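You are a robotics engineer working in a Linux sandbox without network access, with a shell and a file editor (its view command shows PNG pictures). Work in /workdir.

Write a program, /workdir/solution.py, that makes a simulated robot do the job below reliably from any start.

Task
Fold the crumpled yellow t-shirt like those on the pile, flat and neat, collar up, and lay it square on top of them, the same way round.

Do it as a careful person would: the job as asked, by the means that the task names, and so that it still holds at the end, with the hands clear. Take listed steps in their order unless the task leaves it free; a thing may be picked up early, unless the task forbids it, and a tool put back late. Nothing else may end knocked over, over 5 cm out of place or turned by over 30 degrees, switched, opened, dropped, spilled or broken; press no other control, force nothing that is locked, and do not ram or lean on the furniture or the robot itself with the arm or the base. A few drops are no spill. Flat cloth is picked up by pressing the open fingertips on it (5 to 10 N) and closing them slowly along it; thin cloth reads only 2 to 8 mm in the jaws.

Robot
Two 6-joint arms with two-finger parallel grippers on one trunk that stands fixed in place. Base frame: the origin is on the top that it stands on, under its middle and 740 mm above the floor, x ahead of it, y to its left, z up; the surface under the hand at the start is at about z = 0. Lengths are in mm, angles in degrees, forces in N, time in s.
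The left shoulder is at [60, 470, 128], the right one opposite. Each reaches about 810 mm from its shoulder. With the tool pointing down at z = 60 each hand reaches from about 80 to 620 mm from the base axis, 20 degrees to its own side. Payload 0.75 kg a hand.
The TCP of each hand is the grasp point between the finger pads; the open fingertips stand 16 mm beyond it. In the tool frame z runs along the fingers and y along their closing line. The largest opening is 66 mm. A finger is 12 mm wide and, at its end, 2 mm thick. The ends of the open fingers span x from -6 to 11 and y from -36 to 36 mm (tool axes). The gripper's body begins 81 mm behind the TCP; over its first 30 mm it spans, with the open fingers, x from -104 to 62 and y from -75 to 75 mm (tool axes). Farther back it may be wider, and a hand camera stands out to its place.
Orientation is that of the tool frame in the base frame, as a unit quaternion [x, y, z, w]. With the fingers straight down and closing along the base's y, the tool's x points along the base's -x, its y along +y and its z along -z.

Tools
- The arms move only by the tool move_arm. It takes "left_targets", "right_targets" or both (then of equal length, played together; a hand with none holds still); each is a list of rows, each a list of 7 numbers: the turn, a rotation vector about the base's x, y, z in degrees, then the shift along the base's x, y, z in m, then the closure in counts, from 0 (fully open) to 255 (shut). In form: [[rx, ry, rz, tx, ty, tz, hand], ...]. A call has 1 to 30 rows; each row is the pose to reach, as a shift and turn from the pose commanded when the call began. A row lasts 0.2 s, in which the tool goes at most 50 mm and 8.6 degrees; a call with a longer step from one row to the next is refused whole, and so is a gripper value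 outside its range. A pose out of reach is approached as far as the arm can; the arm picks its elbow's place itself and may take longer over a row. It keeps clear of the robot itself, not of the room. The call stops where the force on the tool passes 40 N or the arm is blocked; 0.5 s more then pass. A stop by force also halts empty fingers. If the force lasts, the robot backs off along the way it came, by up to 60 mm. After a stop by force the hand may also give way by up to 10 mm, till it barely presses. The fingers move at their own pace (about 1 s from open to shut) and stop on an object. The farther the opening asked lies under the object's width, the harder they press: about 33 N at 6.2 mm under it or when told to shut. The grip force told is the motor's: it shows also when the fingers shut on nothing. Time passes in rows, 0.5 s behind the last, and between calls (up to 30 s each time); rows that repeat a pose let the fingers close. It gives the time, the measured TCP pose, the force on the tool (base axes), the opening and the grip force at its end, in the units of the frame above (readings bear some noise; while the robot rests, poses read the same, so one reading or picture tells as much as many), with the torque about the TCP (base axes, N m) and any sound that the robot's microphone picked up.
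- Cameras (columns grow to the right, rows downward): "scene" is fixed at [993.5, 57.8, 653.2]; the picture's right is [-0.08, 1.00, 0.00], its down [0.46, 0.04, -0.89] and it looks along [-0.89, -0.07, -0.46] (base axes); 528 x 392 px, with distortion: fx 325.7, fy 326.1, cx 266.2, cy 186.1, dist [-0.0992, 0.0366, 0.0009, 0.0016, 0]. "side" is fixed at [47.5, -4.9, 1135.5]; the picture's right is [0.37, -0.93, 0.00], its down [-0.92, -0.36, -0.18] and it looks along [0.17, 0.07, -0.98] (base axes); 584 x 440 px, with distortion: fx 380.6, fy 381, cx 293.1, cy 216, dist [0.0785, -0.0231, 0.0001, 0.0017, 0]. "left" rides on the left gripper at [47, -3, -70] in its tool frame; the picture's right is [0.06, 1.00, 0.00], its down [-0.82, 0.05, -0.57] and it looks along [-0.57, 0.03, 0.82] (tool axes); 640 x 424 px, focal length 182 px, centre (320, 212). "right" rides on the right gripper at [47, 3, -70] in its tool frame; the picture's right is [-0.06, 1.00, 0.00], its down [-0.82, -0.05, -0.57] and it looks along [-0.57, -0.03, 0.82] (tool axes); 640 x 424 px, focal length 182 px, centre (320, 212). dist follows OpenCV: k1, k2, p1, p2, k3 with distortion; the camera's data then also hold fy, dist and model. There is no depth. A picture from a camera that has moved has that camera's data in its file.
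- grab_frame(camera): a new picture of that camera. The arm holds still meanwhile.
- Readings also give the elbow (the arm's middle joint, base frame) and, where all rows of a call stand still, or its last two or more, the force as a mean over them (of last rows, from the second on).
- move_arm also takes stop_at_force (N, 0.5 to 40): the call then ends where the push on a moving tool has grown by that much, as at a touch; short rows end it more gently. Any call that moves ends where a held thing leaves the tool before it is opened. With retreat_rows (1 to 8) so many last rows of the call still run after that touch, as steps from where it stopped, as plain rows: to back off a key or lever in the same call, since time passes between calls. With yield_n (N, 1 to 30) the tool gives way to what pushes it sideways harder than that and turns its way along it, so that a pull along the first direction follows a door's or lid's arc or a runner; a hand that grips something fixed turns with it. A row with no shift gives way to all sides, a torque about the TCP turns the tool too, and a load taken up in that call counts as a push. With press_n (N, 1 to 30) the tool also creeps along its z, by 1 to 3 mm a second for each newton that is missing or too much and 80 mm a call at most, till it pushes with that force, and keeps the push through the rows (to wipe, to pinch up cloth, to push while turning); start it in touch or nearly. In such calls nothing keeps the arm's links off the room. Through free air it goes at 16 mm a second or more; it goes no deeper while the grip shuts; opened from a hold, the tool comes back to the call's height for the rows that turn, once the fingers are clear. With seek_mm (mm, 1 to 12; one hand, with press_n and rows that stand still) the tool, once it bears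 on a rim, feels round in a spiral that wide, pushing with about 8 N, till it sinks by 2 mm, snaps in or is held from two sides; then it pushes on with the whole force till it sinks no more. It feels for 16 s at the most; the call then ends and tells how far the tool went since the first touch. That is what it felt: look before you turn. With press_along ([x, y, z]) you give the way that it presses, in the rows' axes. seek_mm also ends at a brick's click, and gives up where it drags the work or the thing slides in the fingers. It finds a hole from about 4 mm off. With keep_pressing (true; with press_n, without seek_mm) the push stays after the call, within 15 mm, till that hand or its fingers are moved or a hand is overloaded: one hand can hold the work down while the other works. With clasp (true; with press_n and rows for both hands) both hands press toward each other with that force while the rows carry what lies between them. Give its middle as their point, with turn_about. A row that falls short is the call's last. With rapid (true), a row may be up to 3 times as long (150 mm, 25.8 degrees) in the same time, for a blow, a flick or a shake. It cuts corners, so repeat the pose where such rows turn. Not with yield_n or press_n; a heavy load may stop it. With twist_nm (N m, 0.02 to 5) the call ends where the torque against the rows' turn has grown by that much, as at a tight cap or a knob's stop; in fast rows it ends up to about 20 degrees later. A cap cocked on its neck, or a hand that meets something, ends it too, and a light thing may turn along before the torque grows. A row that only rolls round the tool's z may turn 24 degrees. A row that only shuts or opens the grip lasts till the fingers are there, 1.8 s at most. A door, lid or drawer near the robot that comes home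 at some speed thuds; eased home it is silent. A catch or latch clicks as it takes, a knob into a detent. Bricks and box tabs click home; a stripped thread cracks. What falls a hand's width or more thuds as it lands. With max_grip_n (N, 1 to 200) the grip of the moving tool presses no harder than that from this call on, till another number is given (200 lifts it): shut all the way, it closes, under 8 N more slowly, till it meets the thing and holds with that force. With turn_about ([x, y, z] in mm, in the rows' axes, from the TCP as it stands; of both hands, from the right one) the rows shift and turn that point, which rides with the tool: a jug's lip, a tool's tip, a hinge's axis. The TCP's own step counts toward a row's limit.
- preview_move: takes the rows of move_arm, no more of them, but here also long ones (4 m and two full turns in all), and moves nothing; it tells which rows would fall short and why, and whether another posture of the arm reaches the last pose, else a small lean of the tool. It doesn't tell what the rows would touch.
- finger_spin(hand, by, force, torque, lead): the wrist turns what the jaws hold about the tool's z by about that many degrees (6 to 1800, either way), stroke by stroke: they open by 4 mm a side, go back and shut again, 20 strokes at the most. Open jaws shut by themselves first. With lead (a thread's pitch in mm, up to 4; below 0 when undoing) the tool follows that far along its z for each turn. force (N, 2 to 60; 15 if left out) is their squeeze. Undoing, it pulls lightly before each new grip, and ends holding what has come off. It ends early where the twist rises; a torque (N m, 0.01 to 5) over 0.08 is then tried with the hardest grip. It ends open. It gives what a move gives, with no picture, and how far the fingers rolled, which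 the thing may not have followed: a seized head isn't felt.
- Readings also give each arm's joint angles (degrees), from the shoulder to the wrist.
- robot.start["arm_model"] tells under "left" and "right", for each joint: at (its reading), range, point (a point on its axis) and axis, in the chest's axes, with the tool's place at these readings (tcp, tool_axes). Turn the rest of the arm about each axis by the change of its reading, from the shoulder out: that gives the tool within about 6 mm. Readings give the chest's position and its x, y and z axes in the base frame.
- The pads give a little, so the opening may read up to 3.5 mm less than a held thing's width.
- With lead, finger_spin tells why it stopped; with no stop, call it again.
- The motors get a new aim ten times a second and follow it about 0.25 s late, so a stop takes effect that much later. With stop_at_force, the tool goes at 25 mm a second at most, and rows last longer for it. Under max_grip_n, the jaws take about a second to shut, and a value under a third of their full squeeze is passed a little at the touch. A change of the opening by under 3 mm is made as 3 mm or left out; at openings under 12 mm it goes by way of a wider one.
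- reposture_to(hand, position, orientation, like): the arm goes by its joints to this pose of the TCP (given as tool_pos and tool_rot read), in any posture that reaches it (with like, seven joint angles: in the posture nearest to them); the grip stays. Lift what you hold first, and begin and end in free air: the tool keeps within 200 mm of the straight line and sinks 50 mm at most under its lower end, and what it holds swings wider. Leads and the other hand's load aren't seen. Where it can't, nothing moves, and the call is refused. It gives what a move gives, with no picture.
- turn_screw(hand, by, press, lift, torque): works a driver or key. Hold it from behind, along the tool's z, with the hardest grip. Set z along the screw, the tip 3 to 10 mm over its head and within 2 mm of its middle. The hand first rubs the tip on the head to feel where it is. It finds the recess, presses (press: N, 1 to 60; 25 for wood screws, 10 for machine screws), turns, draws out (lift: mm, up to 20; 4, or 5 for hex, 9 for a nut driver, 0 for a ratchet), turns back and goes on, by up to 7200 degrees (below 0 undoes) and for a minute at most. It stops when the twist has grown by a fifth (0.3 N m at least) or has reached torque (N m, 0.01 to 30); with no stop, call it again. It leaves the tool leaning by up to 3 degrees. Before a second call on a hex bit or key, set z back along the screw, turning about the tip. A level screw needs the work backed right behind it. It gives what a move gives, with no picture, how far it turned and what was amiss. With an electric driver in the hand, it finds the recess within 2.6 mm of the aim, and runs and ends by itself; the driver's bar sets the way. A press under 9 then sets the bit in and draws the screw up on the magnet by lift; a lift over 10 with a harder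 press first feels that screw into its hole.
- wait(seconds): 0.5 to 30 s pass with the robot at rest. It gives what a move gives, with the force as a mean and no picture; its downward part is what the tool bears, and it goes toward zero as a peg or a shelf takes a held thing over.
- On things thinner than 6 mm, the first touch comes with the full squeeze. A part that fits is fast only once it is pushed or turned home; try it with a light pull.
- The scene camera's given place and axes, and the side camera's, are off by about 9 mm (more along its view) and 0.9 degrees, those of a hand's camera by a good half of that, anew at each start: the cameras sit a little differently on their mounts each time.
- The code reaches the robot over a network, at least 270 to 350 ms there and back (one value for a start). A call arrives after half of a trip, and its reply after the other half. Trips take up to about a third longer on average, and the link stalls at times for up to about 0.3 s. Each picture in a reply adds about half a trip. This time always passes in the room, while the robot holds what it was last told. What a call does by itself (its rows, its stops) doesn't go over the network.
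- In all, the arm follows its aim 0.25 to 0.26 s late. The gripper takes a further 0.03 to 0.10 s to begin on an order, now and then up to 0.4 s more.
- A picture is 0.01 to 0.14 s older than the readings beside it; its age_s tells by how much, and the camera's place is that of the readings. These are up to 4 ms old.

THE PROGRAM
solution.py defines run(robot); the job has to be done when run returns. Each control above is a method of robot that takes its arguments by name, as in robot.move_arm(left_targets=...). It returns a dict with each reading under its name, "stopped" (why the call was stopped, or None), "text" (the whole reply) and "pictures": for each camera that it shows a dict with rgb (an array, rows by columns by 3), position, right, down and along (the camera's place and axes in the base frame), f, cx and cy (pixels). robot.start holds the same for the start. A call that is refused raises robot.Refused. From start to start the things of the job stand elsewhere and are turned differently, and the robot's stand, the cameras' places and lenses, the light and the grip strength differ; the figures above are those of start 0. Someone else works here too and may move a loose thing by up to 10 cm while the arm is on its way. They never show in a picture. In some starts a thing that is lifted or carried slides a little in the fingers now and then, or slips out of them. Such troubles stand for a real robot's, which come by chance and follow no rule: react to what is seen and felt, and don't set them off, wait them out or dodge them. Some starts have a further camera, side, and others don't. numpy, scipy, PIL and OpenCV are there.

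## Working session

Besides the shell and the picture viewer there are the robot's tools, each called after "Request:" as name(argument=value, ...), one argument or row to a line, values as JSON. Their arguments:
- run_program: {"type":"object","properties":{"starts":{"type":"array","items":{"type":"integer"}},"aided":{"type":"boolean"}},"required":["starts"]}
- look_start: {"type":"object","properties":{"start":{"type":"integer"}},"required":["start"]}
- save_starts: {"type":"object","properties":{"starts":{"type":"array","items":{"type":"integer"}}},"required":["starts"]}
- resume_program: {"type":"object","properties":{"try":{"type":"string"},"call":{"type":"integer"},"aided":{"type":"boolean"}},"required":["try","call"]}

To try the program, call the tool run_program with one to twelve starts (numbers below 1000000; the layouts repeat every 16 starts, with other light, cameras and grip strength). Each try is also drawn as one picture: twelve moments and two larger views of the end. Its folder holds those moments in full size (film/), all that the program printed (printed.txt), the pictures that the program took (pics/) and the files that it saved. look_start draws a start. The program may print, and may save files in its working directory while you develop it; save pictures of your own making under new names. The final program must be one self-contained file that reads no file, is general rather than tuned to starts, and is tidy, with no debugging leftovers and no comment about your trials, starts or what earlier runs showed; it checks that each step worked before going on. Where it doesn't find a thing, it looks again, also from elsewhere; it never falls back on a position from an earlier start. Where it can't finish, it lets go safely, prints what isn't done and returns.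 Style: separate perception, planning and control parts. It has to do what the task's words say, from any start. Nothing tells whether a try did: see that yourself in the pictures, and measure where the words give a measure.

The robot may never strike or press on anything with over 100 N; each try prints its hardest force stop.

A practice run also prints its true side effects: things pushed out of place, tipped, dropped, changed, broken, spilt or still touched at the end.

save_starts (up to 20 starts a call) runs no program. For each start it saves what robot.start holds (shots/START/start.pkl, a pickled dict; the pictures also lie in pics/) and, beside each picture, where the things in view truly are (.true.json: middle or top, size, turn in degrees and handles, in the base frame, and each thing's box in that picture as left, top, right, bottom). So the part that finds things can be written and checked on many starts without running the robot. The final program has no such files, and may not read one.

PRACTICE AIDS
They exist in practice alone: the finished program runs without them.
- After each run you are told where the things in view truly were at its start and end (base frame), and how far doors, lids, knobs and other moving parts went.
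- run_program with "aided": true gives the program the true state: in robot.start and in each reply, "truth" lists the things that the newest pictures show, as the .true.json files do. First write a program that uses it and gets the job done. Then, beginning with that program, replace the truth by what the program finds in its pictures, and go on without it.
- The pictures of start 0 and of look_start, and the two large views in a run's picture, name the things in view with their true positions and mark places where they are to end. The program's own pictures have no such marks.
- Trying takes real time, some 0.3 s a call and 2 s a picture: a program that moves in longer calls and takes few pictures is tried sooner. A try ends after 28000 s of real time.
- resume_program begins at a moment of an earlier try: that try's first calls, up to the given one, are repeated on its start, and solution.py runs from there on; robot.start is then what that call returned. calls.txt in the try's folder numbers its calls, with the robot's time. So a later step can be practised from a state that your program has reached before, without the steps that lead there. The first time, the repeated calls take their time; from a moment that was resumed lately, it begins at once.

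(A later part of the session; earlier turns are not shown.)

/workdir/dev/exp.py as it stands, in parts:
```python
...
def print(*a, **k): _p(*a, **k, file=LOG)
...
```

```bash
cd /workdir; cat src/c_arm.py src/e_ctl.py
```

```text
# ======================================================================================
# Planning: how the arms can stand
# ======================================================================================
# A hand's state is (x, y, z, yaw, lean x, lean y, opening): the place of its fingertips, the
# heading across which they close, and how far and which way they are swung out of the vertical.

PLACE, YAW, LEAN, OPENING = slice(0, 3), 3, slice(4, 6), 6
SHOULDER = {LEFT: np.array([60.0, 470, 128]), RIGHT: np.array([60.0, -470, 128])}
UPPER_ARM, FOREARM, WRIST_TO_TCP, WRIST_REACH = 306.0, 300.0, 200.0, 586.0
TIP, OPEN, POST_RADIUS = 16.0, 66.0, 18.0
# Balls (x, y, z, radius) that cover a gripper, in its tool frame.
HAND_BALLS = np.array([[0, 0, -12, 22], [0, 0, -55, 36], [0, 42, -100, 38], [0, -42, -100, 38],
                       [-68, 0, -95, 40], [30, 0, -95, 36], [0, 0, -150, 42], [0, 0, -200, 45.0]])
BALL_RADII = np.r_[HAND_BALLS[:, 3], [38.0] * 6]
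MARGIN = 20.0
LEAN_CHANGES = np.array([(x, y) for x in range(-90, 91, 5) for y in range(-90, 91, 5) if np.hypot(x, y) <= 90])


def bearing(hand, point):
    """Heading from a hand's shoulder to a point."""
    return heading(np.asarray(point)[:2] - SHOULDER[hand][:2])


def tip_offset(axes, opening):
    """From the TCP to the middle of the fingertips, at the height of their lowest edge."""
    offset = TIP * axes[..., 2] + 2.5 * axes[..., 0]
    offset[..., 2] -= 8.5 * np.abs(axes[..., 2, 0]) + opening / 2 * np.abs(axes[..., 2, 1])
    return offset


class Stances:
    """Poses of one arm for a number of hand states."""

    def __init__(self, hand, states):
        self.states = states = np.atleast_2d(states)
        swing = Rotation.from_rotvec(np.c_[states[:, 5], -states[:, 4], np.zeros(len(states))], degrees=True)
        self.rotation = swing * Rotation.from_euler("ZY", np.c_[states[:, YAW], [180] * len(states)], degrees=True)
        axes = self.rotation.as_matrix()
        fingers = axes[..., 2]
        self.tcp = states[:, PLACE] - tip_offset(axes, states[:, OPENING])
        wrist = self.tcp - WRIST_TO_TCP * fingers - SHOULDER[hand]
        span, out = length(wrist), length(wrist[:, :2])
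        stoop = np.arctan2(out, wrist[:, 2]) - np.arccos(
            np.clip((UPPER_ARM ** 2 + span ** 2 - FOREARM ** 2) / (2 * UPPER_ARM * span), -1, 1))
        ahead = wrist[:, :2] / out[:, None]
        elbow = UPPER_ARM * np.c_[ahead * np.sin(stoop)[:, None], np.cos(stoop)]
        forearm = (wrist - elbow) / FOREARM
        under = np.c_[ahead * forearm[:, 2:], -(ahead * forearm[:, :2]).sum(1)]
        self.reachable = ((span <= WRIST_REACH) & (out > 90) & (stoop < np.radians(78))
                          & ((fingers * forearm).sum(1) > np.cos(np.radians(118))) & ((fingers * under).sum(1) > 0.08))
        gripper = self.tcp[:, None] + np.einsum("nij,bj->nbi", axes, HAND_BALLS[:, :3])
        self.balls = np.concatenate([gripper, SHOULDER[hand] + np.linspace(elbow, wrist, 6, False, axis=1)], axis=1)

    def clear(self):
        """Which of them keep off the table and the camera post."""
        return (((length(self.balls[..., :2]) - BALL_RADII).min(1) > POST_RADIUS + MARGIN)
                & ((self.balls[:, 1:, 2] - BALL_RADII[1:]).min(1) > 6))


def gaps(first, second):
    """Least gap between two arms, for each pairing of their sets of balls."""
    distances = cdist(first.reshape(-1, 3), second.reshape(-1, 3)).reshape(*first.shape[:2], *second.shape[:2])
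    return (distances - BALL_RADII[:, None, None] - BALL_RADII).min(axis=(1, 3))


def cheapest(offers, resting):
    """Of the offered {hand: (states, costs)}, the cheapest that the arms can take together."""
    balls = {hand: Stances(hand, state).balls for hand, state in resting.items()}
    costs, states = {hand: np.zeros(1) for hand in resting}, {}
    for hand, (offered, cost) in offers.items():
        stances = Stances(hand, offered)
        good = np.nonzero(stances.reachable & stances.clear())[0]
        if not len(good):
            raise Setback(f"the {hand} hand cannot reach {np.round(offered[0, PLACE])}")
        good = good[np.argsort(cost[good])]
        balls[hand], costs[hand], states[hand] = stances.balls[good], cost[good], offered[good]
    for count in (1, 40, 200):
        total = costs[LEFT][:count, None] + costs[RIGHT][:count]
        total[gaps(balls[LEFT][:count], balls[RIGHT][:count]) < MARGIN] = np.inf
        if np.isfinite(total.min()):
            best = dict(zip(HANDS, np.unravel_index(np.argmin(total), total.shape)))
            return {hand: states[hand][best[hand]] for hand in offers}
    raise Setback("the hands would get in each other's way")


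def leaning(wanted, before, resting):
    """The wanted states, leaned as far as reach and clearance demand."""
    offers = {}
    for hand, state in wanted.items():
        states = np.tile(state, (len(LEAN_CHANGES), 1))
        states[:, LEAN] += LEAN_CHANGES
        offers[hand] = states, length(LEAN_CHANGES) ** 2 + 3 * length(states[:, LEAN] - before[hand][LEAN])
    return cheapest(offers, resting)


def pinch_offers(hand, point, closing, opening, strictness=1.0):
    """States in which both fingertips touch down at a point, closing near a heading, with their costs."""
    yaws, tilts = np.meshgrid(bearing(hand, point) + np.arange(-120, 121, 6), np.arange(-28, 45, 4))
    yaws, tilts = yaws.ravel(), tilts.ravel()
    states = np.c_[np.tile(point, (len(yaws), 1)), yaws, tilts[:, None] * unit(yaws).T, [opening] * len(yaws)]
    return states, (strictness * wrap(yaws + 90 - closing, 180) ** 2 + tilts ** 2
                    + 0.12 * (yaws - bearing(hand, point)) ** 2)


# ======================================================================================
# Control
# ======================================================================================

ROW_SHIFT, ROW_TURN, MAX_ROWS = 49.0, 8.4, 30
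PARK = {LEFT: (300, 540, 220), RIGHT: (300, -540, 220)}


class Goal:
    """A waypoint of one hand's fingertips; what is left out stays as it is."""

    def __init__(self, place=(None,) * 3, yaw=None, lean=(None,) * 2, opening=None, rows=1):
        self.values = [*place, yaw, *lean, opening]
        self.rows = rows

    def after(self, state):
        return np.array([old if new is None else new for old, new in zip(state, self.values)], float)


class Hands:
    """Moves the two hands along fingertip paths and keeps track of what they were told."""

    def __init__(self, robot):
        self.robot = robot
        self.reply = robot.start
        self.wanted, self.state = {}, {}
        for hand in HANDS:
            shut = self.reply[f"{hand}_finger_force"] > 5
            self.adopt_reading(hand, 0.0 if shut else min(OPEN, self.width(hand)))

    def width(self, hand):
        return self.reply[f"{hand}_gripper_width"]

    def holds(self, hand):
        return self.state[hand][OPENING] == 0 and self.width(hand) > 0.7

    def place(self, hand):
        """Where the fingertips were told to be."""
        return self.state[hand][PLACE].copy()

    def lag(self, hand):
        """How far the hand stands off its command."""
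        return np.array(self.reply[f"{hand}_tool_pos"]) - Stances(hand, self.state[hand]).tcp[0]

    def adopt_reading(self, hand, opening):
        position, rotation = np.array(self.reply[f"{hand}_tool_pos"]), Rotation.from_quat(self.reply[f"{hand}_tool_rot"])
        axes = rotation.as_matrix()
        lean = heading([-axes[2, 2], length(axes[:2, 2])]) * unit(heading(axes[:, 2]))
        closing = Rotation.from_rotvec([-lean[1], lean[0], 0], degrees=True).apply(axes[:, 1])
        ahead = bearing(hand, position)
        yaw = ahead + wrap(heading(closing) - 90 - ahead)
        self.wanted[hand] = self.state[hand] = np.r_[position + tip_offset(axes, opening), yaw, lean, opening]

    def move(self, paths, pace=1.0):
        """Plays {hand: [Goal, ...]} together; raises Setback if a hand is stopped or falls short."""
        rows, wanted = self.plan(paths, pace)
        for first in range(0, len(rows), MAX_ROWS):
            self.play(rows[first:first + MAX_ROWS], rapid=pace > 1)
        self.wanted.update(wanted)

    def plan(self, paths, pace):
        """Rows of {hand: state}, and the states wanted at the end."""
        resting = {hand: self.state[hand] for hand in HANDS if hand not in paths}
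        wanted, now = ({hand: states[hand] for hand in paths} for states in (self.wanted, self.state))
        rows = []
        for goals in zip_longest(*paths.values(), fillvalue=Goal()):
            ends = {hand: goal.after(wanted[hand]) for hand, goal in zip(paths, goals)}
            parts = 1 + int(max(length(ends[hand][PLACE] - wanted[hand][PLACE]) for hand in paths) / 60)
            route = [now]
            for share in np.arange(1, parts + 1) / parts:
                between = {hand: wanted[hand] + share * (ends[hand] - wanted[hand]) for hand in paths}
                route.append(leaning(between, route[-1], resting))
            rows += rows_along(route, pace, max(goal.rows for goal in goals))
            wanted, now = ends, route[-1]
        return rows, wanted

    def play(self, rows, rapid):
        arguments = {"rapid": True} if rapid else {}
        for hand in rows[0]:
            start, stances = Stances(hand, self.state[hand]), Stances(hand, [row[hand] for row in rows])
            arguments[f"{hand}_targets"] = np.c_[
                (stances.rotation * start.rotation[0].inv()).as_rotvec(degrees=True), (stances.tcp - start.tcp) / 1000,
                np.clip(255 * (1 - stances.states[:, OPENING] / OPEN), 0, 255)].tolist()
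        try:
            self.reply = self.robot.move_arm(**arguments)
        except self.robot.Refused as refusal:
            raise Setback(f"a move was refused: {refusal}")
        self.state.update(rows[-1])
        self.wanted.update(rows[-1])
        astray = [hand for hand in rows[0] if length(self.lag(hand)) > 45]
        if self.reply["stopped"] or astray:
            for hand in rows[0]:
                self.adopt_reading(hand, self.state[hand][OPENING])
            raise Setback(self.reply["stopped"] or f"the {astray[0]} hand fell short")

    def park(self, hands=HANDS):
        """Raises the hands, opens them and takes them out of the cameras' way."""
        paths = {}
        for hand in hands:
            place = self.place(hand)
            place[:2] += 0.15 * (PARK[hand][:2] - place[:2])
            paths[hand] = [Goal((*place[:2], max(place[2], 150))), Goal(PARK[hand], 0, (0, 0), OPEN)]
        self.move(paths, pace=1.8)


def rows_along(route, pace, least):
    """Evenly timed rows along a route of {hand: state}, none longer than the pace allows."""
    states = {hand: np.array([stop[hand] for stop in route]) for hand in route[0]}
    effort = np.zeros(len(route) - 1)
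    for hand in states:
        stances = Stances(hand, states[hand])
        turns = np.degrees((stances.rotation[1:] * stances.rotation[:-1].inv()).magnitude())
        effort = np.max([effort, length(np.diff(stances.tcp, axis=0)) / ROW_SHIFT, turns / ROW_TURN], axis=0)
    effort = np.r_[0, np.cumsum(effort / pace + 1e-6)]
    count = max(least, int(np.ceil(1.02 * effort[-1])))
    return [{hand: np.array([np.interp(done, effort, column) for column in states[hand].T]) for hand in states}
            for done in np.linspace(0, effort[-1], count + 1)[1:]]
```

```bash
cd /workdir; cat dev/exp2.py dev/wrap.py
```

```text
import sys; sys.path.insert(0, '/workdir/dev')
from lib import *
from wrap import *
SIDE = {LEFT: 1, RIGHT: -1}
V = START % 12
ACROSS = V % 2 == 1; HIGH = V // 2 % 2 == 1; HALF = ['high', 'low', 'hem'][V // 4]
FOLLOW = V in (0, 3, 5, 6, 8, 9); TWO = V % 3 != 2; SCOOP = V in (1, 2, 4, 7, 9, 10)
F = 90.

class Job:
    def __init__(s, robot):
        s.robot = robot; s.hands = Hands(robot); s.camera = None
    def look(s, name, z=4.0):
        p = s.robot.grab_frame(camera='side')['pictures']['side']; s.rgb = p['rgb']
        if s.camera is None: s.camera = Camera(p); s.camera.calibrate(p['rgb'])
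        s.view = TopView(s.camera, p['rgb'], z); s.mask = s.view.shirt(); s.corners = find_corners(s.mask); s.P = GRID[s.mask]
        draw(s.robot, s.view.rgb, name, [], [c.place for c in s.corners]); log('LOOK', name, 'area', s.mask.sum()*4//100)
    def snap(s, hands):
        for h in hands: s.robot.grab_frame(camera=h)
    def pinch(s, spec, width=40, strict=1.0, floor=0, rise=30, scoop=False):
        H = s.hands
        G = cheapest({h: pinch_offers(h, np.r_[p, floor+25], a, width, strict) for h, (p, a) in spec.items()}, {h: H.state[h] for h in HANDS if h not in spec})
        inward = {h: unit(g[YAW]+90)*np.sign(unit(g[YAW]+90)@unit(spec[h][1])) for h, g in G.items()}
        if scoop:
            for h, g in G.items(): g[LEAN] += 11*inward[h]
        H.move({h: [Goal((*H.place(h)[:2], max(H.place(h)[2], floor+85))), Goal((*g[:2], floor+85), g[YAW], g[LEAN], width), Goal((*g[:2], floor+22))] for h, g in G.items()}, pace=2)
        aim = {h: g[:2]-np.clip(H.lag(h)[:2], -8, 8)*0.8 for h, g in G.items()}
        if scoop: H.move({h: [Goal((*p, floor-1.5), rows=2), Goal(), Goal((*(p+inward[h]*width*0.35), floor-1.5), opening=width*0.3, rows=4), Goal(opening=0), Goal((*(p+inward[h]*width*0.35), floor+rise))] for h, p in aim.items()})
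        else: H.move({h: [Goal((*p, floor-1.5), rows=2), Goal(), Goal(opening=0), Goal((*p, floor+rise))] for h, p in aim.items()})
        for h, (p, a) in spec.items(): log('PINCH', h, p, 'dev', round(wrap(G[h][YAW]+90-a, 180)), 'lean', G[h][LEAN], 'width', width, 'held', H.width(h), 'at', H.place(h)+H.lag(h))
        if not all(H.holds(h) for h in spec): raise Setback('empty')
    def release(s, hands=HANDS, width=36):
        s.hands.move({h: [Goal(opening=width), Goal(s.hands.place(h)+(0, 0, 55))] for h in hands})
    def hang_and_lay(s, corner):
        H = s.hands; s.pinch({LEFT: (corner.inset(12), corner.inward+90)})
        p = H.place(LEFT)[:2]; top = np.array([370, -10, 570])
        H.move({LEFT: [Goal((*(0.6*p+0.4*top[:2]), 280), bearing(LEFT, p), (0, 0)), Goal(top, bearing(LEFT, top))]}, pace=1.6)
        H.move({LEFT: [Goal((370, -20, 530)), Goal((350, 250, 290), -45), Goal((335, 450, 80), -45), Goal((330, 500, 25))]}, pace=1.2)
        if not H.holds(LEFT): raise Setback('lost')
    def drape(s, span, end, axis, drop, travel, yaws=None, land=14):
        """hang the cloth, then lay it so that the hands end round `end` and it stretches from there along axis"""
        H = s.hands; fr = Frame(end, axis); at = lambda h, v, z, d=span: (*fr.at(fr.side(h)*d/2, v), z)
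        mid = (H.place(LEFT)+H.place(RIGHT))[:2]/2; up = Frame((mid+fr.at(0, travel))/2, axis)
        yaws = yaws or {h: 0.8*bearing(h, at(h, travel/2, 0)) for h in HANDS}
        H.move({h: [Goal((*up.at(up.side(h)*(span-16)/2, 0), 0.68*(drop+60)), yaws[h], (0, 0)), Goal(at(h, travel, drop+60))] for h in HANDS}, pace=1.4)
        log('  stretch', round(span), 'lag', H.lag(LEFT), H.lag(RIGHT))
        if not all(H.holds(h) for h in HANDS): raise Setback('lost')
        H.move({h: [Goal(at(h, travel, drop+20)), Goal(at(h, 0.12*travel, 40)), Goal(at(h, 0, land))] for h in HANDS})
        if not all(H.holds(h) for h in HANDS): raise Setback('lost')
    def sep(s): return length(s.hands.place(LEFT)[:2]-s.hands.place(RIGHT)[:2])
    def unfold(s):
        H = s.hands; state = 'heap'; s.look('heap'); swaps = 0
        for step in range(9):
            if s.robot.t > 130: return False
            try:
                hem = find_hem(s.view, s.mask) if state != 'line' else None
                if hem:
                    a, b = hem; log('ACT hem'); ax = heading(a.place-b.place)
                    held = [h for h in HANDS if H.state[h][OPENING] == 0]
                    if held: s.release(held)
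                    s.pinch({LEFT: (a.inset(14), ax), RIGHT: (b.inset(14), ax)}, width=34, strict=0.2)
                    s.frame = Frame((505, 0), 155); turn = wrap(65-ax)
                    s.drape(s.sep()-10, s.frame.at(0, 10), 155, 410, 375, {h: H.wanted[h][YAW]+turn for h in HANDS}, 8); s.snap(HANDS); s.release(); H.park(); s.look('hem')
                    return True
                if state == 'line':
                    hold = H.place(LEFT)[:2]; far = max(s.corners, key=lambda c: length(c.place-hold)); L = length(far.place-hold); log('  line length', L.round())
                    if L > 400:
                        log('ACT both'); s.pinch({RIGHT: (far.inset(14), far.inward+90)})
                        s.drape(s.sep()+6, (225, 150), -17, 320, 310); state = 'draped'; swaps = 0; s.look('draped')
                    else:
                        log('ACT rehang'); s.release([LEFT]); s.hang_and_lay(far); s.look('line')
                elif state == 'draped' and swaps < 2:
                    A, B = H.place(LEFT)[:2], H.place(RIGHT)[:2]; fr = Frame((225, 150), -17)
                    cands = [(length(c.place-(B if h == LEFT else A)), h, c) for c in s.corners for h in HANDS if fr.local(c.place)[1] > 130]
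                    if not cands: raise Setback('no apex')
                    d, h, c = max(cands, key=lambda t: t[0]); log('ACT apex', h, d.round(), c.place)
                    s.release([h]); s.pinch({h: (c.inset(14), c.inward+90)}, strict=0.4)
                    s.drape(s.sep()+4, (225, 150), -17, 320, 310); swaps += 1; s.look('apex')
                else:
                    if state == 'draped': s.release(); H.park([RIGHT])
                    c = min(s.corners, key=lambda c: c.share+0.0012*length(c.place-SHOULDER[LEFT][:2])); log('ACT hang', c.place, round(c.share, 2))
                    s.hang_and_lay(c); state = 'line'; s.look('line')
            except Setback as e:
                log('SETBACK', e)
                for h in HANDS:
                    if H.place(h)[2] > 150 and H.holds(h): H.move({h: [Goal((350, 200 if h == LEFT else -50, H.place(h)[2])), Goal((350, 300 if h == LEFT else -50, 120), bearing(h, (350, 100)))]}, pace=1.5)
                s.release(); H.park(); state = 'heap'; s.look('setback')
        return False
    def arc(s, spec, land, peak, follow=0, n=8):
        H = s.hands; paths = {}
        for h, q in spec.items():
            p = H.place(h)[:2]; l0 = H.wanted[h][LEAN]; d = unit(heading(q-p)); z0 = H.place(h)[2]
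            paths[h] = [Goal((*(p+(q-p)*(1-np.cos(a))/2), z0+(land-z0)*a/np.pi+(peak[h]-(z0+land)/2)*np.sin(a)), lean=l0-follow*d*a/np.pi) for a in np.linspace(0, np.pi, n+1)[1:]]
        H.move(paths); log('  arc end', *[(H.place(h), H.lag(h), H.state[h][LEAN]) for h in spec]); s.snap(spec); s.release(list(spec))
    def flaps(s, side, parts):
        fr = s.frame; uv = fr.local(s.P); inward = fr.axis-90*side; w = 30; spec = {}; ends = {}; peak = {}; land = 30 if HIGH else 8
        for h, part in parts.items():
            if part == 'sleeve':
                near = uv[(uv[:, 1] > 250)]; tip = near[np.argmax(side*near[:, 0]+0.15*near[:, 1])]; c = corner_at(s.mask, fr.at(*tip))
                spec[h] = (c.inset(14), inward if ACROSS else fr.axis); ug, v = 228, 316
            else:
                near = uv[uv[:, 1] < 120]; tip = near[np.argmax(side*near[:, 0]-near[:, 1])]; v0 = extent(uv, 1, tip[0]-side*25)[0]; u0 = side*extent(uv, 0, v0+25)[int(side > 0)]
                spec[h] = (fr.at(side*(u0-(10 if ACROSS else 8)), v0+(8 if ACROSS else 12)), inward if ACROSS else fr.axis); ug, v = 147, 8 if ACROSS else 16
            r = ug-(w/2 if ACROSS else 8)-F-7-(0 if ACROSS or HIGH else 10)
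            ends[h] = fr.at(side*(F-np.sqrt(max(r*r-(land-8)**2, 100))), v); peak[h] = max(0.72*(ug-F), land+8)
        log('ACT flaps', side, parts)
        s.pinch(spec, width=w, strict=3, rise=8); s.arc(ends, land, peak, 50 if FOLLOW else 0); s.snap(parts)
    def fold(s):
        H = s.hands; s.frame = fr = squared(s.frame, s.mask, (50, 200)); uv = fr.local(s.P)
        log('FLAT', fr.origin, round(fr.axis), 'W', extent(uv, 0, 100), 'L', uv[:, 1].max().round(), 'u', uv[:, 0].min().round(), uv[:, 0].max().round(), 'print', collar_heading(s.view, s.mask))
        sr, sl = fr.side(RIGHT), fr.side(LEFT)
        if TWO: s.flaps(sr, {LEFT: 'sleeve', RIGHT: 'hem'})
        else: s.flaps(sr, {RIGHT: 'hem'}); H.park([RIGHT]); s.look('rhem'); s.flaps(sr, {RIGHT: 'sleeve'})
        H.park(); s.look('right')
        s.flaps(sl, {LEFT: 'sleeve'}); H.park([LEFT]); s.look('lsleeve'); s.flaps(sl, {LEFT: 'hem'}); H.park([LEFT]); s.look('strip', 8); s.robot.grab_frame(camera='scene')
        s.frame = fr = squared(fr, s.mask, (40, 370)); uv = fr.local(s.P)
        log('STRIP', fr.origin, round(fr.axis), [extent(uv, 0, v) for v in (25, 100, 200, 300, 370)], uv[:, 1].max().round())
        edge = lambda h, v: fr.side(h)*extent(uv, 0, v)[int(fr.side(h) > 0)]
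        top = {h: extent(uv, 1, fr.side(h)*(edge(h, 360)-16))[1] for h in HANDS}; log('ACT half', HALF, top)
        if HALF == 'hem':
            s.pinch({h: (fr.at(fr.side(h)*(edge(h, 25)-16), 14), fr.axis) for h in HANDS}, width=40, strict=1, floor=1, rise=10)
            s.arc({h: fr.at(fr.side(h)*(edge(h, 25)-16), 400-34) for h in HANDS}, 26, {h: 120 for h in HANDS}, 40 if FOLLOW else 0, 10)
        else:
            s.pinch({h: (fr.at(fr.side(h)*(edge(h, 360)-16), top[h]-18), fr.axis) for h in HANDS}, width=40, strict=1, floor=1, rise=10)
            s.arc({h: fr.at(fr.side(h)*(edge(h, 360)-16), 42) for h in HANDS}, 26, {h: 150 if HALF == 'high' else 70 for h in HANDS}, 40 if FOLLOW else 0, 10)
        s.snap(HANDS); H.park(); s.look('half', 12); s.robot.grab_frame(camera='scene')
        pile = find_pile(TopView(s.camera, s.rgb, 60.)); log('PILE', pile.frame.origin, pile.frame.axis, pile.size)
        box = Rectangle(s.mask, fr.axis if HALF == 'hem' else fr.axis-180); fr = box.frame; uv = fr.local(s.P); log('PACKET', fr.origin, round(fr.axis), box.size, round(box.fill, 2))
        edge = lambda h, v: fr.side(h)*extent(uv, 0, v)[int(fr.side(h) > 0)]
        us = {h: edge(h, box.size[1]/2-50) for h in HANDS}; vs = {h: extent(uv, 1, fr.side(h)*(us[h]-18))[1] for h in HANDS}; log('ACT carry', us, vs)
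        s.pinch({h: (fr.at(fr.side(h)*(us[h]-12), vs[h]-22), fr.axis-90*fr.side(h)) for h in HANDS}, width=44, strict=1.5, floor=0, rise=20, scoop=SCOOP); s.snap(HANDS)
        span = s.sep(); turn = wrap(pile.frame.axis-fr.axis, 180); yaws = {h: H.wanted[h][YAW]+turn for h in HANDS}; pf = pile.frame
        at = lambda f, h, v, z: (*f.at(f.side(h)*span/2, v), z); vg = np.mean(list(vs.values()))-22
        mid = Frame((270, -120), pf.axis)
        H.move({h: [Goal(at(fr, h, vg-45, 120)), Goal(at(fr, h, vg-150, 215)), Goal(at(fr, h, vg-150, 300)), Goal(at(mid, h, 0, 310), yaws[h])] for h in HANDS}); s.robot.grab_frame(camera='scene')
        H.move({h: [Goal(at(pf, h, 0, 310)), Goal(at(pf, h, -100, 290)), Goal(at(pf, h, -100, 250))] for h in HANDS}); s.robot.grab_frame(camera='scene'); log('  over pile', *[(H.lag(h), H.state[h][LEAN]) for h in HANDS])
        H.move({h: [Goal(at(pf, h, -50, 220)), Goal(at(pf, h, 30, 145)), Goal(at(pf, h, vg-5, 78))] for h in HANDS}); log('  laid', *[(H.place(h), H.lag(h), H.state[h][LEAN]) for h in HANDS]); s.snap(HANDS)
        s.release(); H.park(); s.look('pile', 75); s.robot.grab_frame(camera='scene')
        box = Rectangle(s.mask, pf.axis); log('RESULT', pf.local(box.frame.origin), round(box.frame.axis-pf.axis), box.size, round(box.fill, 2))
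def run(robot):
    job = Job(Logged(robot)); log('VARIANT across', ACROSS, 'high', HIGH, 'half', HALF, 'follow', FOLLOW, 'two', TWO, 'scoop', SCOOP)
    try:
        job.hands.park()
        if os.environ.get('FLAT'): job.frame = Frame((505, 0), 155); job.look('flat'); job.fold()
        elif job.unfold(): job.fold()
    except Setback as e: log('END', e); job.look('end')
"""Logging wrapper for development runs."""
import os, time, builtins, numpy as np, cv2
np.set_printoptions(precision=0, suppress=True, linewidth=220)
LOG = open('log.txt', 'w', buffering=1)
START = int(''.join(c for c in os.getcwd().split('start')[-1].split('_')[0] if c.isdigit()))
def log(*a): builtins.print(*a, file=LOG)
class Logged:
    def __init__(s, robot):
        s.robot = robot; s.start = robot.start; s.Refused = robot.Refused; s.n = 0; s.t = 0; s.truth = None; s.things = []; s.note(robot.start)
    def note(s, r):
        s.t = r.get('t', s.t); s.cpu = time.process_time()
        for t in r.get('truth', []):
            if 'yellow' in t['name']: s.truth = t
        s.things = r.get('truth', s.things)
    def move_arm(s, **kw):
        t = time.time(); cpu = time.process_time()-s.cpu; r = s.robot.move_arm(**kw); s.n += 1; s.note(r)
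        log('  #%d t=%.1f real=%.0f cpu=%.1f' % (s.n, s.t, time.time()-t, cpu), *[f"| {h[0]} {np.array(r[h+'_tool_pos'])} F{np.array(r[h+'_wrist_force'])} w{r[h+'_gripper_width']}" for h in ('left', 'right') if h+'_targets' in kw], r['stopped'] or '')
        return r
    def grab_frame(s, camera):
        r = s.robot.grab_frame(camera=camera); s.n += 1; s.note(r)
        if s.truth and camera == 'side': log('  #%d pic' % s.n, np.array(s.truth['own_corners']).round().astype(int).tolist(), s.truth['neck'], s.truth['lies_open'], s.truth['top_z'])
        return r
    def __getattr__(s, k):
        def f(**kw):
            r = getattr(s.robot, k)(**kw); s.n += 1; s.note(r); return r
        return f
def px(p): return np.round((np.array((380, 650))-1-(np.asarray(p, float)[..., :2]-(-100., -620.))/2)[..., ::-1]).astype(np.int32)
def draw(robot, rgb, name, lines=(), dots=()):
    im = np.ascontiguousarray(rgb[::-1, ::-1].astype(np.uint8))
    for l, c in zip(lines, [(255, 0, 255), (0, 255, 255), (0, 255, 0), (255, 255, 255)]*3): cv2.polylines(im, [px(l)], True, c, 1)
    for d in dots: cv2.circle(im, tuple(map(int, px(d))), 4, (0, 255, 0), 1)
    t = robot.truth
    if t:
        for k, q in zip(['H1', 'H2', 'S1', 'S2', 'N'], t['own_corners']+[t['neck']]):
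            u = tuple(map(int, px(q))); cv2.circle(im, u, 2, (255, 0, 0), -1); cv2.putText(im, k, u, 0, .4, (0, 0, 255), 1)
    cv2.imwrite(f'v{robot.n:03d}_{name}.png', im[..., ::-1])
```

```bash
cd /workdir; cat dev/mock.py dev/data.py dev/seq.py dev/zoom.py dev/sc.py; cat /tmp/t.py; cat shots/0/pics/*side*.true.json 2>/dev/null | head -80; ls shots/0 shots/0/pics
```

```text
"""Mock robot on the local cloth model."""
import sys, os, pickle, json, time, numpy as np, cv2
sys.path.insert(0, '/workdir/dev')
from scipy.spatial.transform import Rotation as R
import cloth, geo, ctl
H = ('left', 'right')
def box(c, M, half):
    s = np.array([[i, j, k] for i in (-1, 1) for j in (-1, 1) for k in (-1, 1)])*half
    v = c + s@M.T
    return v[[[0,1,3],[0,3,2],[4,5,7],[4,7,6],[0,1,5],[0,5,4],[2,3,7],[2,7,6],[0,2,6],[0,6,4],[1,3,7],[1,7,5]]]
def link(a, b, w):
    z = (b-a)/np.linalg.norm(b-a); x = np.cross(z, [0.01, 0.02, 1]); x /= np.linalg.norm(x)
    return box((a+b)/2, np.c_[x, np.cross(z, x), z], [w, w, np.linalg.norm(b-a)/2])
class Mock:
    class Refused(Exception): pass
    def __init__(s, start, seed=0, flat=None, slip=0, true_camera=None, **kw):
        s.rng = np.random.default_rng(seed); s.c = cloth.Cloth(**kw); s.t = 0; s.slip = slip; s.calls = 0
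        st = pickle.load(open(f'/workdir/shots/{start}/start.pkl', 'rb')); s.cams = st['pictures']; s.bg = {}; s.true = {}
        y = [t for t in json.load(open(f'/workdir/shots/{start}/pics/000_side.true.json'))['things'] if 'yellow' in t['name']][0]
        for k in ('side', 'scene'):
            c = s.cams[k]; m = np.zeros(c['rgb'].shape[:2], np.uint8); a = np.linspace(0, 6.28, 30)
            hsv = cv2.cvtColor(c['rgb'], cv2.COLOR_RGB2HSV_FULL)
            cv2.fillConvexPoly(m, cv2.convexHull(np.vstack([geo.project(c, np.c_[y['centre'][0]+145*np.cos(a), y['centre'][1]+145*np.sin(a), 0*a+z]) for z in (0, 60)]).astype(np.int32)), 1)
            q = ((hsv[..., 1] > 100) & (hsv[..., 0] > 22) & (hsv[..., 0] < 45) & (m > 0)).astype(np.uint8); m[:] = 0
            if q.any(): cv2.fillConvexPoly(m, cv2.convexHull(cv2.findNonZero(q)), 1)
            s.bg[k] = cv2.inpaint(c['rgb'], cv2.dilate(m, np.ones((9, 9))), 5, cv2.INPAINT_TELEA)
            s.true[k] = true_camera(c) if true_camera else c
        s.cp = {h: np.array(st[h+'_tool_pos']) for h in H}; s.cr = {h: R.from_quat(st[h+'_tool_rot']) for h in H}
        s.p = dict(s.cp); s.r = dict(s.cr); s.cw = {h: 66. for h in H}; s.w = dict(s.cw); s.hold = {h: None for h in H}; s.F = {h: 0 for h in H}
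        s.err = {h: np.r_[s.rng.normal(0, 2.5, 2), 0] for h in H}; s.tex = cloth.texture(); s.quiet = 0; s.frames = []
        c = s.c; a = s.rng.uniform(0, 360)
        if flat is not None:
            x, yy, a, up = flat; uv = (c.uv-(0, 200))*(1 if up else -1, 1)
            c.X[:] = R.from_euler('z', a-90, degrees=True).apply(np.c_[uv, 0*uv[:, 0]+1.5])+(x, yy, 0)
        else:
            c.X[:] = R.from_euler('z', a, degrees=True).apply(np.c_[(c.uv-(0, 200))*(s.rng.choice([-1, 1]), 1), 0*c.uv[:, 0]+1.5])+(330, 150, 0)
            k = [s.rng.integers(len(c.X))]; p = c.X[k].copy(); top = np.array([[330, 150, 480]]); c.P[5] = 6
            for i in range(90): c.step(k, p+(top-p)*min(1, i/60))
            for i in range(70): c.step(k, top-[20*np.sin(i/6), 20*np.cos(i/9)-20, 400*i/70])
            for i in range(40): c.step()
            c.P[5] = 3; c.X[:, :2] += np.array(y['centre'][:2])+(40, 0)-c.X[:, :2].mean(0); c.V[:] = 0
        s.start = {**st, **s.reply(), 'pictures': {k: s.picture(k) for k in ('side', 'scene')}}
    def truth(s):
        k = s.c.X[s.c.keys].round().tolist()
        return [dict(name='yellow t-shirt', own_corners=k[:4], neck=k[4], lies_open=0, top_z=round(s.c.X[:, 2].max()))]
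    def reply(s, stopped=None):
        d = dict(stopped=stopped, text='', t=round(s.t, 1), pictures={}, truth=s.truth())
        for h in H:
            d.update({h+'_tool_pos': s.p[h].round(1).tolist(), h+'_tool_rot': s.r[h].as_quat().tolist(), h+'_wrist_force': [0, 0, round(s.F[h], 1)], h+'_gripper_width': round(s.w[h], 1), h+'_finger_force': 25*(s.cw[h] < 1)})
        return d
    def support(s, p):
        P = s.c.P; return P[14] if P[10] < p[0] < P[11] and P[12] < p[1] < P[13] else 0
    def tick(s):
        s.t += 0.02; idx = []; tg = []; X = s.c.X; near = False; lost = None
        for h in H:
            s.p[h] = s.p[h]+(s.cp[h]-s.p[h])*0.13; s.r[h] = R.from_rotvec((s.cr[h]*s.r[h].inv()).as_rotvec()*0.13)*s.r[h]
            M = s.r[h].as_matrix(); tip = s.p[h]+16*M[:, 2]; low = tip[2]+min(11*M[2, 0], -6*M[2, 0])-abs(M[2, 1])*s.w[h]/2; fl = s.support(tip)
            loc = (X-s.p[h]-s.err[h])@M; G = s.hold[h]
            under = (np.hypot(*(X[:, :2]-tip[:2]).T) < 14) & (X[:, 2] < fl+30)
            fl += 0 if G or s.cw[h] < 1 else min(under.sum(), 6)*1.
            s.F[h] = max(0, fl-(s.cp[h][2]-s.p[h][2]+low))*2 if low < fl+0.5 else 0
            if low < fl: s.p[h] = s.p[h]+(0, 0, fl-low)
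            w0 = s.w[h]; s.w[h] += np.clip(s.cw[h]-w0, -1.4, 1.4)
            if G is None and s.cw[h] < w0-0.5 and w0 > 15 and low < fl+4:
                k = np.nonzero((abs(loc[:, 0]-2.5) < 13) & (abs(loc[:, 1]) < w0/2+4) & (loc[:, 2] > -25))[0]
                if len(k) and w0 > 15: G = s.hold[h] = dict(k=k, loc=loc[k], w0=w0, wmin=min(2+len(k)*0.5, 12), share=1.)
            if G and s.cw[h] > G['w0']*G['share']+4 and s.w[h] > G['wmin']+5: G = s.hold[h] = None
            if G and s.slip and s.w[h] < G['wmin']+1 and low > 80 and s.rng.random() < s.slip*0.02: G = s.hold[h] = None; lost = h
            if G:
                s.w[h] = max(s.w[h], G['wmin']); f = G['share'] = min(G['share'], s.w[h]/G['w0']); q = G['loc'].copy(); g = np.sqrt(1-f*f)
                up = np.maximum(G['w0']/2-abs(q[:, 1]), 0); lay = 16-q[:, 2]
                q[:, 1] = q[:, 1]*f+np.sign(q[:, 1])*g*(1+0.5*(lay-lay.min())); q[:, 2] -= up*g*0.9
                idx += list(G['k']); tg += list(s.p[h]+s.err[h]+q@M.T)
        if idx or s.quiet < 25:
            s.c.step(np.array(idx, int), np.array(tg)); s.quiet = 0 if idx else s.quiet+1 if np.percentile(abs(s.c.V), 97)/s.c.P[0] < 12 else 0
            if s.quiet == 25: s.c.V[:] = 0
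        return lost
    def run_for(s, T):
        for _ in range(round(T/0.02)): s.tick()
    def move_arm(s, left_targets=None, right_targets=None, rapid=False, **kw):
        s.calls += 1; rows = {h: np.array(v, float) for h, v in zip(H, (left_targets, right_targets)) if v is not None}; k = 3 if rapid else 1
        assert len({len(v) for v in rows.values()}) == 1 and all(1 <= len(v) <= 30 for v in rows.values())
        P = {}; Q = {}; W = {}
        for h, v in rows.items():
            P[h] = np.vstack([s.cp[h], s.cp[h]+1000*v[:, 3:6]]); Q[h] = [s.cr[h]]+[R.from_rotvec(a, degrees=True)*s.cr[h] for a in v[:, :3]]; W[h] = 66*(1-v[:, 6]/255)
            assert np.linalg.norm(np.diff(P[h], axis=0), axis=1).max() <= 50*k and 0 <= v[:, 6].min() and v[:, 6].max() <= 255
            assert max(np.degrees((a*b.inv()).magnitude()) for a, b in zip(Q[h], Q[h][1:])) <= 8.6*k
            for p, q in zip(P[h][1:], Q[h][1:]):
                d, j = ctl.ik(h, p, q)
                if d > 596 or j[1] > 69 or abs(j[4]) > 124 or abs(j[3]) > 110 or abs(j[5]) > 172: print('MOCK reach', h, p, d, j)
        s.run_for(0.16); stopped = None
        for i in range(len(next(iter(rows.values())))):
            for f in np.arange(1, 11)/10:
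                for h in rows:
                    s.cp[h] = P[h][i]*(1-f)+P[h][i+1]*f; s.cr[h] = R.from_rotvec((Q[h][i+1]*Q[h][i].inv()).as_rotvec()*f)*Q[h][i]; s.cw[h] = W[h][i]
                lost = s.tick()
                if lost: stopped = f'stopped in row {i} ({lost} hand): the held thing left the tool; the commanded pose is now the measured one'
            if all(np.allclose(P[h][i], P[h][i+1]) for h in rows):
                for _ in range(50):
                    if all(abs(s.w[h]-s.cw[h]) < 1 or (s.hold[h] and s.w[h] <= s.hold[h]['wmin']) for h in rows): break
                    s.tick()
            if s.hold['left'] and s.hold['right']:
                a, b = s.hold['left']['k'], s.hold['right']['k']
                ex = (np.linalg.norm(s.c.X[a][:, None]-s.c.X[b], axis=2)-np.linalg.norm(s.c.uv[a][:, None]-s.c.uv[b], axis=2)).max()
                if ex > 18: print('MOCK overstretch', round(ex))
            if stopped: break
        s.run_for(0.5)
        if stopped: s.cp = dict(s.p); s.cr = dict(s.r)
        r = s.reply(stopped); s.run_for(0.18); s.frames.append(s.film()); return r
    def wait(s, seconds): s.run_for(seconds); return s.reply()
    def scene_tris(s):
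        out = []
        for h in H:
            M = s.r[h].as_matrix(); p = s.p[h]+s.err[h]; w = p-200*M[:, 2]; d, j = ctl.ik(h, s.p[h], s.r[h])
            out += [box(p+M@[2, y*(s.w[h]/2+4), -32], M, [7, 4, 48]) for y in (-1, 1)]+[box(p+M@[0, 0, -97], M, [25, 70, 16]), box(p+M@[-70, 0, -95], M, [25, 22, 16]), link(p-110*M[:, 2], w, 28)]
            if j is not None:
                a, b = np.radians([j[0], j[1]+11.3]); e = ctl.SH[h]+306*np.array([np.sin(b)*np.cos(a), np.sin(b)*np.sin(a), np.cos(b)]); out += [link(e, w, 26), link(ctl.SH[h], e, 20)]
        return np.vstack(out)
    def render(s, c, bg):
        X, T = s.c.X, s.c.T; tri = np.vstack([X[T], s.scene_tris()]); hh, ww = bg.shape[:2]
        G = cloth.raster(np.concatenate([geo.project(c, tri)*2+0.5, ((tri-c['position'])@c['along'])[..., None]], -1), 2*ww, 2*hh)
        im = cv2.resize(bg, (2*ww, 2*hh)); k = G[..., 1].round().astype(int); im[k >= len(T)] = (52, 52, 54); m = (k >= 0) & (k < len(T))
        k = k[m]; b = np.c_[1-G[m][:, 2]-G[m][:, 3], G[m][:, 2:]]; uv = np.einsum('ij,ijk->ik', b, s.c.uv[T[k]])
        n = np.cross(X[T[:, 1]]-X[T[:, 0]], X[T[:, 2]]-X[T[:, 0]]); vn = 0*X
        for i in range(3): np.add.at(vn, T[:, i], n)
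        vn /= np.linalg.norm(vn, axis=1)[:, None]; front = (n*(c['position']-X[T[:, 0]])).sum(1)[k] > 0
        N = np.einsum('ij,ijk->ik', b, vn[T[k]]); u, v = (uv[:, 0]+260).astype(int), uv[:, 1].astype(int).clip(0)
        col = np.where(front[:, None], s.tex[0][v, u], s.tex[1][v, u])*(0.55+0.45*abs(N[:, 2:]))
        z = np.zeros(m.shape, np.float32); z[m] = np.einsum('ij,ij->i', b, X[T[k], 2]); ao = 1-np.clip((cv2.GaussianBlur(z, (0, 0), 5)-z)*0.06, 0, 0.4)
        im[m] = col; im = cv2.resize((im*ao[..., None]).astype(np.float32), (ww, hh), interpolation=cv2.INTER_AREA)
        return np.clip(cv2.GaussianBlur(im, (0, 0), 0.6)+s.rng.normal(0, 2, im.shape), 0, 255).astype(np.uint8)
    def film(s):
        c = dict(position=np.array([900., 40, 1000]), right=np.array([0, 1., 0]), down=np.array([0.83, 0, -0.558]), along=np.array([-0.558, 0, -0.83]), f=270, cx=160, cy=125)
        bg = np.full((220, 320, 3), 170, np.uint8); P = s.c.P
        cv2.fillPoly(bg, [geo.project(c, [[P[10], P[12], P[14]], [P[11], P[12], P[14]], [P[11], P[13], P[14]], [P[10], P[13], P[14]]]).astype(np.int32)], (190, 80, 70))
        im = s.render(c, bg); cv2.putText(im, '%d %.0fs x%d' % (s.calls, s.t, s.c.N[6]), (42, 34), 0, .45, (0, 0, 0)); return im
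    def picture(s, k): return {**s.cams[k], 'rgb': s.render(s.true[k], s.bg[k])} if k in s.bg else s.cams[k]
    def grab_frame(s, camera): s.calls += 1; s.run_for(0.4); return dict(pictures={camera: s.picture(camera)}, truth=s.truth(), stopped=None, text='')
    def save_film(s, path, cols=6):
        f = [cv2.resize(a[20:200, 40:280], (200, 150), interpolation=cv2.INTER_AREA) for a in s.frames]; cols = 8; f += [0*f[0]]*(-len(f) % cols)
        cv2.imwrite(path, np.vstack([np.hstack(f[i:i+cols]) for i in range(0, len(f), cols)])[..., ::-1])
if __name__ == '__main__':
    import runpy, traceback
    start = int(sys.argv[1]); kw = eval('dict(%s)' % (sys.argv[3] if len(sys.argv) > 3 else '')); d = f'/workdir/mock/m_start{start}'
    os.system(f'rm -rf {d}; mkdir -p {d}'); src = os.path.abspath(sys.argv[2]); os.chdir(d); t = time.time()
    m = Mock(start, **{'seed': start, **kw})
    try: runpy.run_path(src)['run'](m)
    except Exception: traceback.print_exc()
    m.save_film('film.png'); np.save('X.npy', m.c.X); print('mock', start, 'sim', round(m.t), 'real', round(time.time()-t))
import sys, glob, re, ast; sys.path.insert(0,'/workdir/dev')
import geo
from lib import *
np.set_printoptions(precision=0, suppress=True, linewidth=220)
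def looks(runs):
    for d in sorted(sum([glob.glob(f'/workdir/runs/{r}_start*') for r in runs], [])):
        fs=sorted(glob.glob(d+'/pics/*_side.png'))[1:]; L=open(d+'/log.txt').read().split('\n')
        T=[(ast.literal_eval(re.search(r'pic (\[\[.*?\]\])',l).group(1)), L[i+1].split()[1]) for i,l in enumerate(L) if ' pic ' in l]
        p=geo.load(fs[0]); cam=Camera(p); cam.calibrate(p['rgb'])
        for k,(f,(t,name)) in enumerate(zip(fs,T)):
            yield f"{d[-12:].split('/')[-1].replace('_start',':')}:+{k+1}", name, cam, geo.load(f)['rgb'], np.array(t,float)
import sys, glob, cv2, numpy as np
# seq.py out run starts... : one row of annotated top views per start
out, run = sys.argv[1:3]; rows=[]; W=int(sys.argv[3]); cols=1600//W
for s in sys.argv[4:]:
    ims=[]
    for f in sorted(glob.glob(f'/workdir/runs/{run}_start{s}/v*.png') if run!='m' else glob.glob(f'/workdir/mock/m_start{s}/v*.png')):
        if 'heap' in f: continue
        im=cv2.imread(f)[10:340,50:520]; im=cv2.resize(im,(W,W*33//47),interpolation=cv2.INTER_AREA); cv2.putText(im,s+' '+f.split('/')[-1][1:-4],(2,im.shape[0]-4),0,.4,(255,255,255),1); ims.append(im)
    ims+=[0*ims[0]]*(-len(ims)%cols)
    rows+=[np.hstack(ims[i:i+cols]) for i in range(0,len(ims),cols)]
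cv2.imwrite(out,np.vstack(rows))
import sys, glob, os; sys.path.insert(0,'/workdir/dev')
import geo
from lib import *
# zoom.py out cols x0,x1,y0,y1,res,z  run:start:call ...
out, cols = sys.argv[1], int(sys.argv[2]); x0,x1,y0,y1,res,z = map(float, sys.argv[3].split(',')); ims=[]
for a in sys.argv[4:]:
    r,s,c = a.split(':'); d=f'/workdir/runs/{r}_start{s}/pics'; fs=sorted(glob.glob(d+'/*_side.png'))
    p0=geo.load(fs[1]); cam=Camera(p0); cam.calibrate(p0['rgb']); p=geo.load(fs[int(c)] if c[0] in '-+' else f'{d}/{int(c):03d}_side.png')
    X,Y=np.meshgrid(np.arange(x1,x0,-res),np.arange(y1,y0,-res),indexing='ij'); uv=cam.project(np.dstack([X,Y,0*X+z])).astype(np.float32)
    im=cv2.remap(p['rgb'],uv[...,0],uv[...,1],cv2.INTER_CUBIC)
    for g in range(-600,700,50):
        if x0<g<x1: im[int((x1-g)/res),::6]=255; cv2.putText(im,str(g),(0,int((x1-g)/res)),0,.3,(0,0,0))
        if y0<g<y1: im[::6,int((y1-g)/res)]=255; cv2.putText(im,str(g),(int((y1-g)/res),8),0,.3,(0,0,0))
    cv2.putText(im,a,(30,im.shape[0]-4),0,.45,(255,255,255)); ims.append(im)
ims+=[0*ims[0]]*(-len(ims)%cols)
cv2.imwrite(out,np.vstack([np.hstack(ims[i:i+cols]) for i in range(0,len(ims),cols)])[...,::-1])
import sys, glob; sys.path.insert(0,'/workdir/dev')
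import geo, cv2, numpy as np
# sc.py out cols size  run:start:index:x,y,z,halfwidth
out, cols, S = sys.argv[1], int(sys.argv[2]), int(sys.argv[3]); ims=[]
for a in sys.argv[4:]:
    r,s,c,q=a.split(':'); q=np.array(list(map(float,q.split(',')))); f=sorted(glob.glob(f'/workdir/runs/{r}_start{s}/pics/*_scene.png'))[int(c)]; p=geo.load(f)
    u=geo.project(p,q[:3]); h=q[3]*p['f']/((q[:3]-p['position'])@p['along']); k=S/2/h
    im=cv2.warpAffine(p['rgb'],np.array([[k,0,S/2-k*u[0]],[0,k,S*3/8-k*u[1]]]),(S,S*3//4),flags=cv2.INTER_CUBIC); cv2.putText(im,f'{s} {f[-13:-10]} {p["position"].round()}',(2,12),0,.4,(255,255,255)); ims.append(im)
ims+=[0*ims[0]]*(-len(ims)%cols)
cv2.imwrite(out,np.vstack([np.hstack(ims[i:i+cols]) for i in range(0,len(ims),cols)])[...,::-1])
import sys; sys.path.insert(0,'/workdir/dev')
from data import *
rows=[]
for tag,name,cam,rgb,t in looks(['007','008']):
    if name not in ('draped','apex','hem'): continue
    v=TopView(cam,rgb,4.); m=v.shirt(); cs=find_corners(m,0.45); B=outline(m); hid=grown(v.dark,8).astype(np.float32)
    for a,b in permutations(cs,2):
        d=length(a.place-b.place)
        if not 200<d<345: continue
        fr=Frame((a.place+b.place)/2,heading(a.place-b.place)-90); us=np.linspace(-d/2+30,d/2-30,40); vs=np.arange(-30,60,1.)
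        M=sample(m.astype(np.float32),fr.at(us[:,None],vs))>0.5; ok=sample(hid,fr.at(us,5))<0.5
        if ok.sum()<20 or M[ok][:,50:].mean()<0.97 or M[ok][:,:10].mean()>0.05: continue
        e=vs[np.argmax(M,1)]; k=np.polyfit(us[ok],e[ok],2); dev=np.abs(e-np.polyval(k,us))[ok].max(); e=np.polyval(k,us)
        prof=np.median(sample(v.light,fr.at(us[ok,None],e[ok,None]+np.arange(6,42,2.))),axis=0); prof-=np.median(prof)
        H=t[:2,:2]; dist=lambda p: np.abs(Frame(H[0],heading(H[1]-H[0])).local(p)[0])
        true=max(dist(a.place),dist(b.place))<22
        rows.append((true,tag,round(d),round(dev),(prof*100).round().astype(int)))
for r in sorted(rows,key=lambda r:r[0])[::2]: print(*r)
{"time_s": 0.0, "things": [{"name": "yellow t-shirt", "centre": [162.0, 74.0, 22.0], "corners": [[272.0, 89.0, 11.0], [124.0, 197.0, 5.0], [50.0, 72.0, 15.0], [152.0, -21.0, 17.0]], "top_z": 65.0, "own_corners": [[109.0, 58.0, 3.0], [167.0, 79.0, 2.0], [186.0, 8.0, 1.0], [135.0, 194.0, 2.0]], "lies_open": 0.22, "neck": [213.0, 102.0, 2.0], "box": [244, 202, 316, 273]}, {"name": "flat washing basket", "centre": [485.0, -390.0, 38.0], "size": [210.0, 280.0, 75.0], "yaw": 0.0, "tilt": 0, "foot_top_z": [0.0, 75.0], "box": [414, 141, 539, 243]}, {"name": "folded red t-shirt", "centre": [135.0, -251.0, 52.0], "size": [189.0, 229.0, 21.0], "yaw": -90.0, "tilt": 0, "foot_top_z": [42.0, 62.0], "box": [349, 244, 431, 336]}, {"name": "mug", "centre": [565.0, 590.0, 48.0], "size": [116.0, 78.0, 95.0], "yaw": 110.0, "tilt": 0, "foot_top_z": [0.0, 95.0], "handles": [[547.0, 640.0, 56.0]], "box": [162, 36, 202, 76]}, {"name": "folded white t-shirt", "centre": [143.0, -245.0, 31.0], "size": [189.0, 229.0, 21.0], "yaw": -89.0, "tilt": 0, "foot_top_z": [18.0, 43.0], "box": [347, 244, 414, 318]}, {"name":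 "orange", "centre": [575.0, -170.0, 35.0], "size": [76.0, 76.0, 70.0], "yaw": -90.0, "tilt": 1, "foot_top_z": [0.0, 70.0], "box": [397, 128, 424, 153]}, {"name": "folded teal t-shirt", "centre": [135.0, -253.0, 10.0], "size": [189.0, 229.0, 21.0], "yaw": -91.0, "tilt": 0, "foot_top_z": [-2.0, 22.0], "box": [346, 303, 400, 336]}]}shots/0:
pics
start.pkl

shots/0/pics:
000_left.json
000_left.png
000_left.true.json
000_right.json
000_right.png
000_right.true.json
000_scene.json
000_scene.png
000_scene.true.json
000_side.json
000_side.png
000_side.true.json
```

View /workdir/start0/pics/000_side.png

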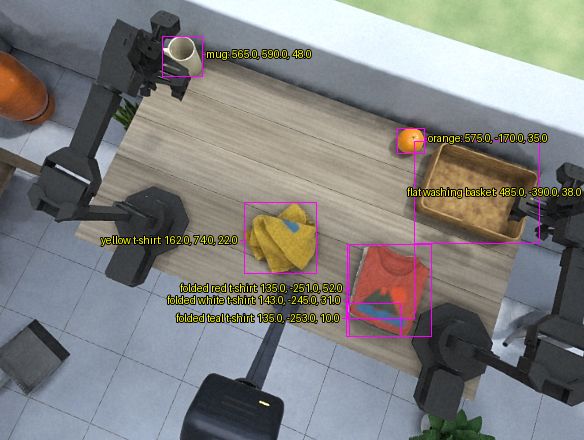

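View /workdir/start0/pics/000_scene.png

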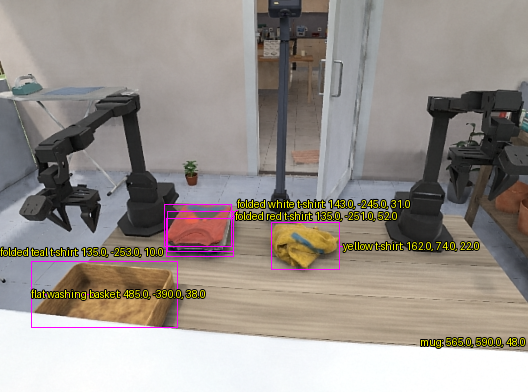

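```bash
cd /workdir; python3 dev/seq.py view/a.png 008 260 0 1 2 3 4 5; python3 dev/seq.py view/b.png 007 260 0 1 2 3 4 5; python3 -c "
import cv2
for f in 'ab': print(cv2.imread(f'view/{f}.png').shape)"
```

```text
(2366, 1560, 3)
(1456, 1560, 3)
```

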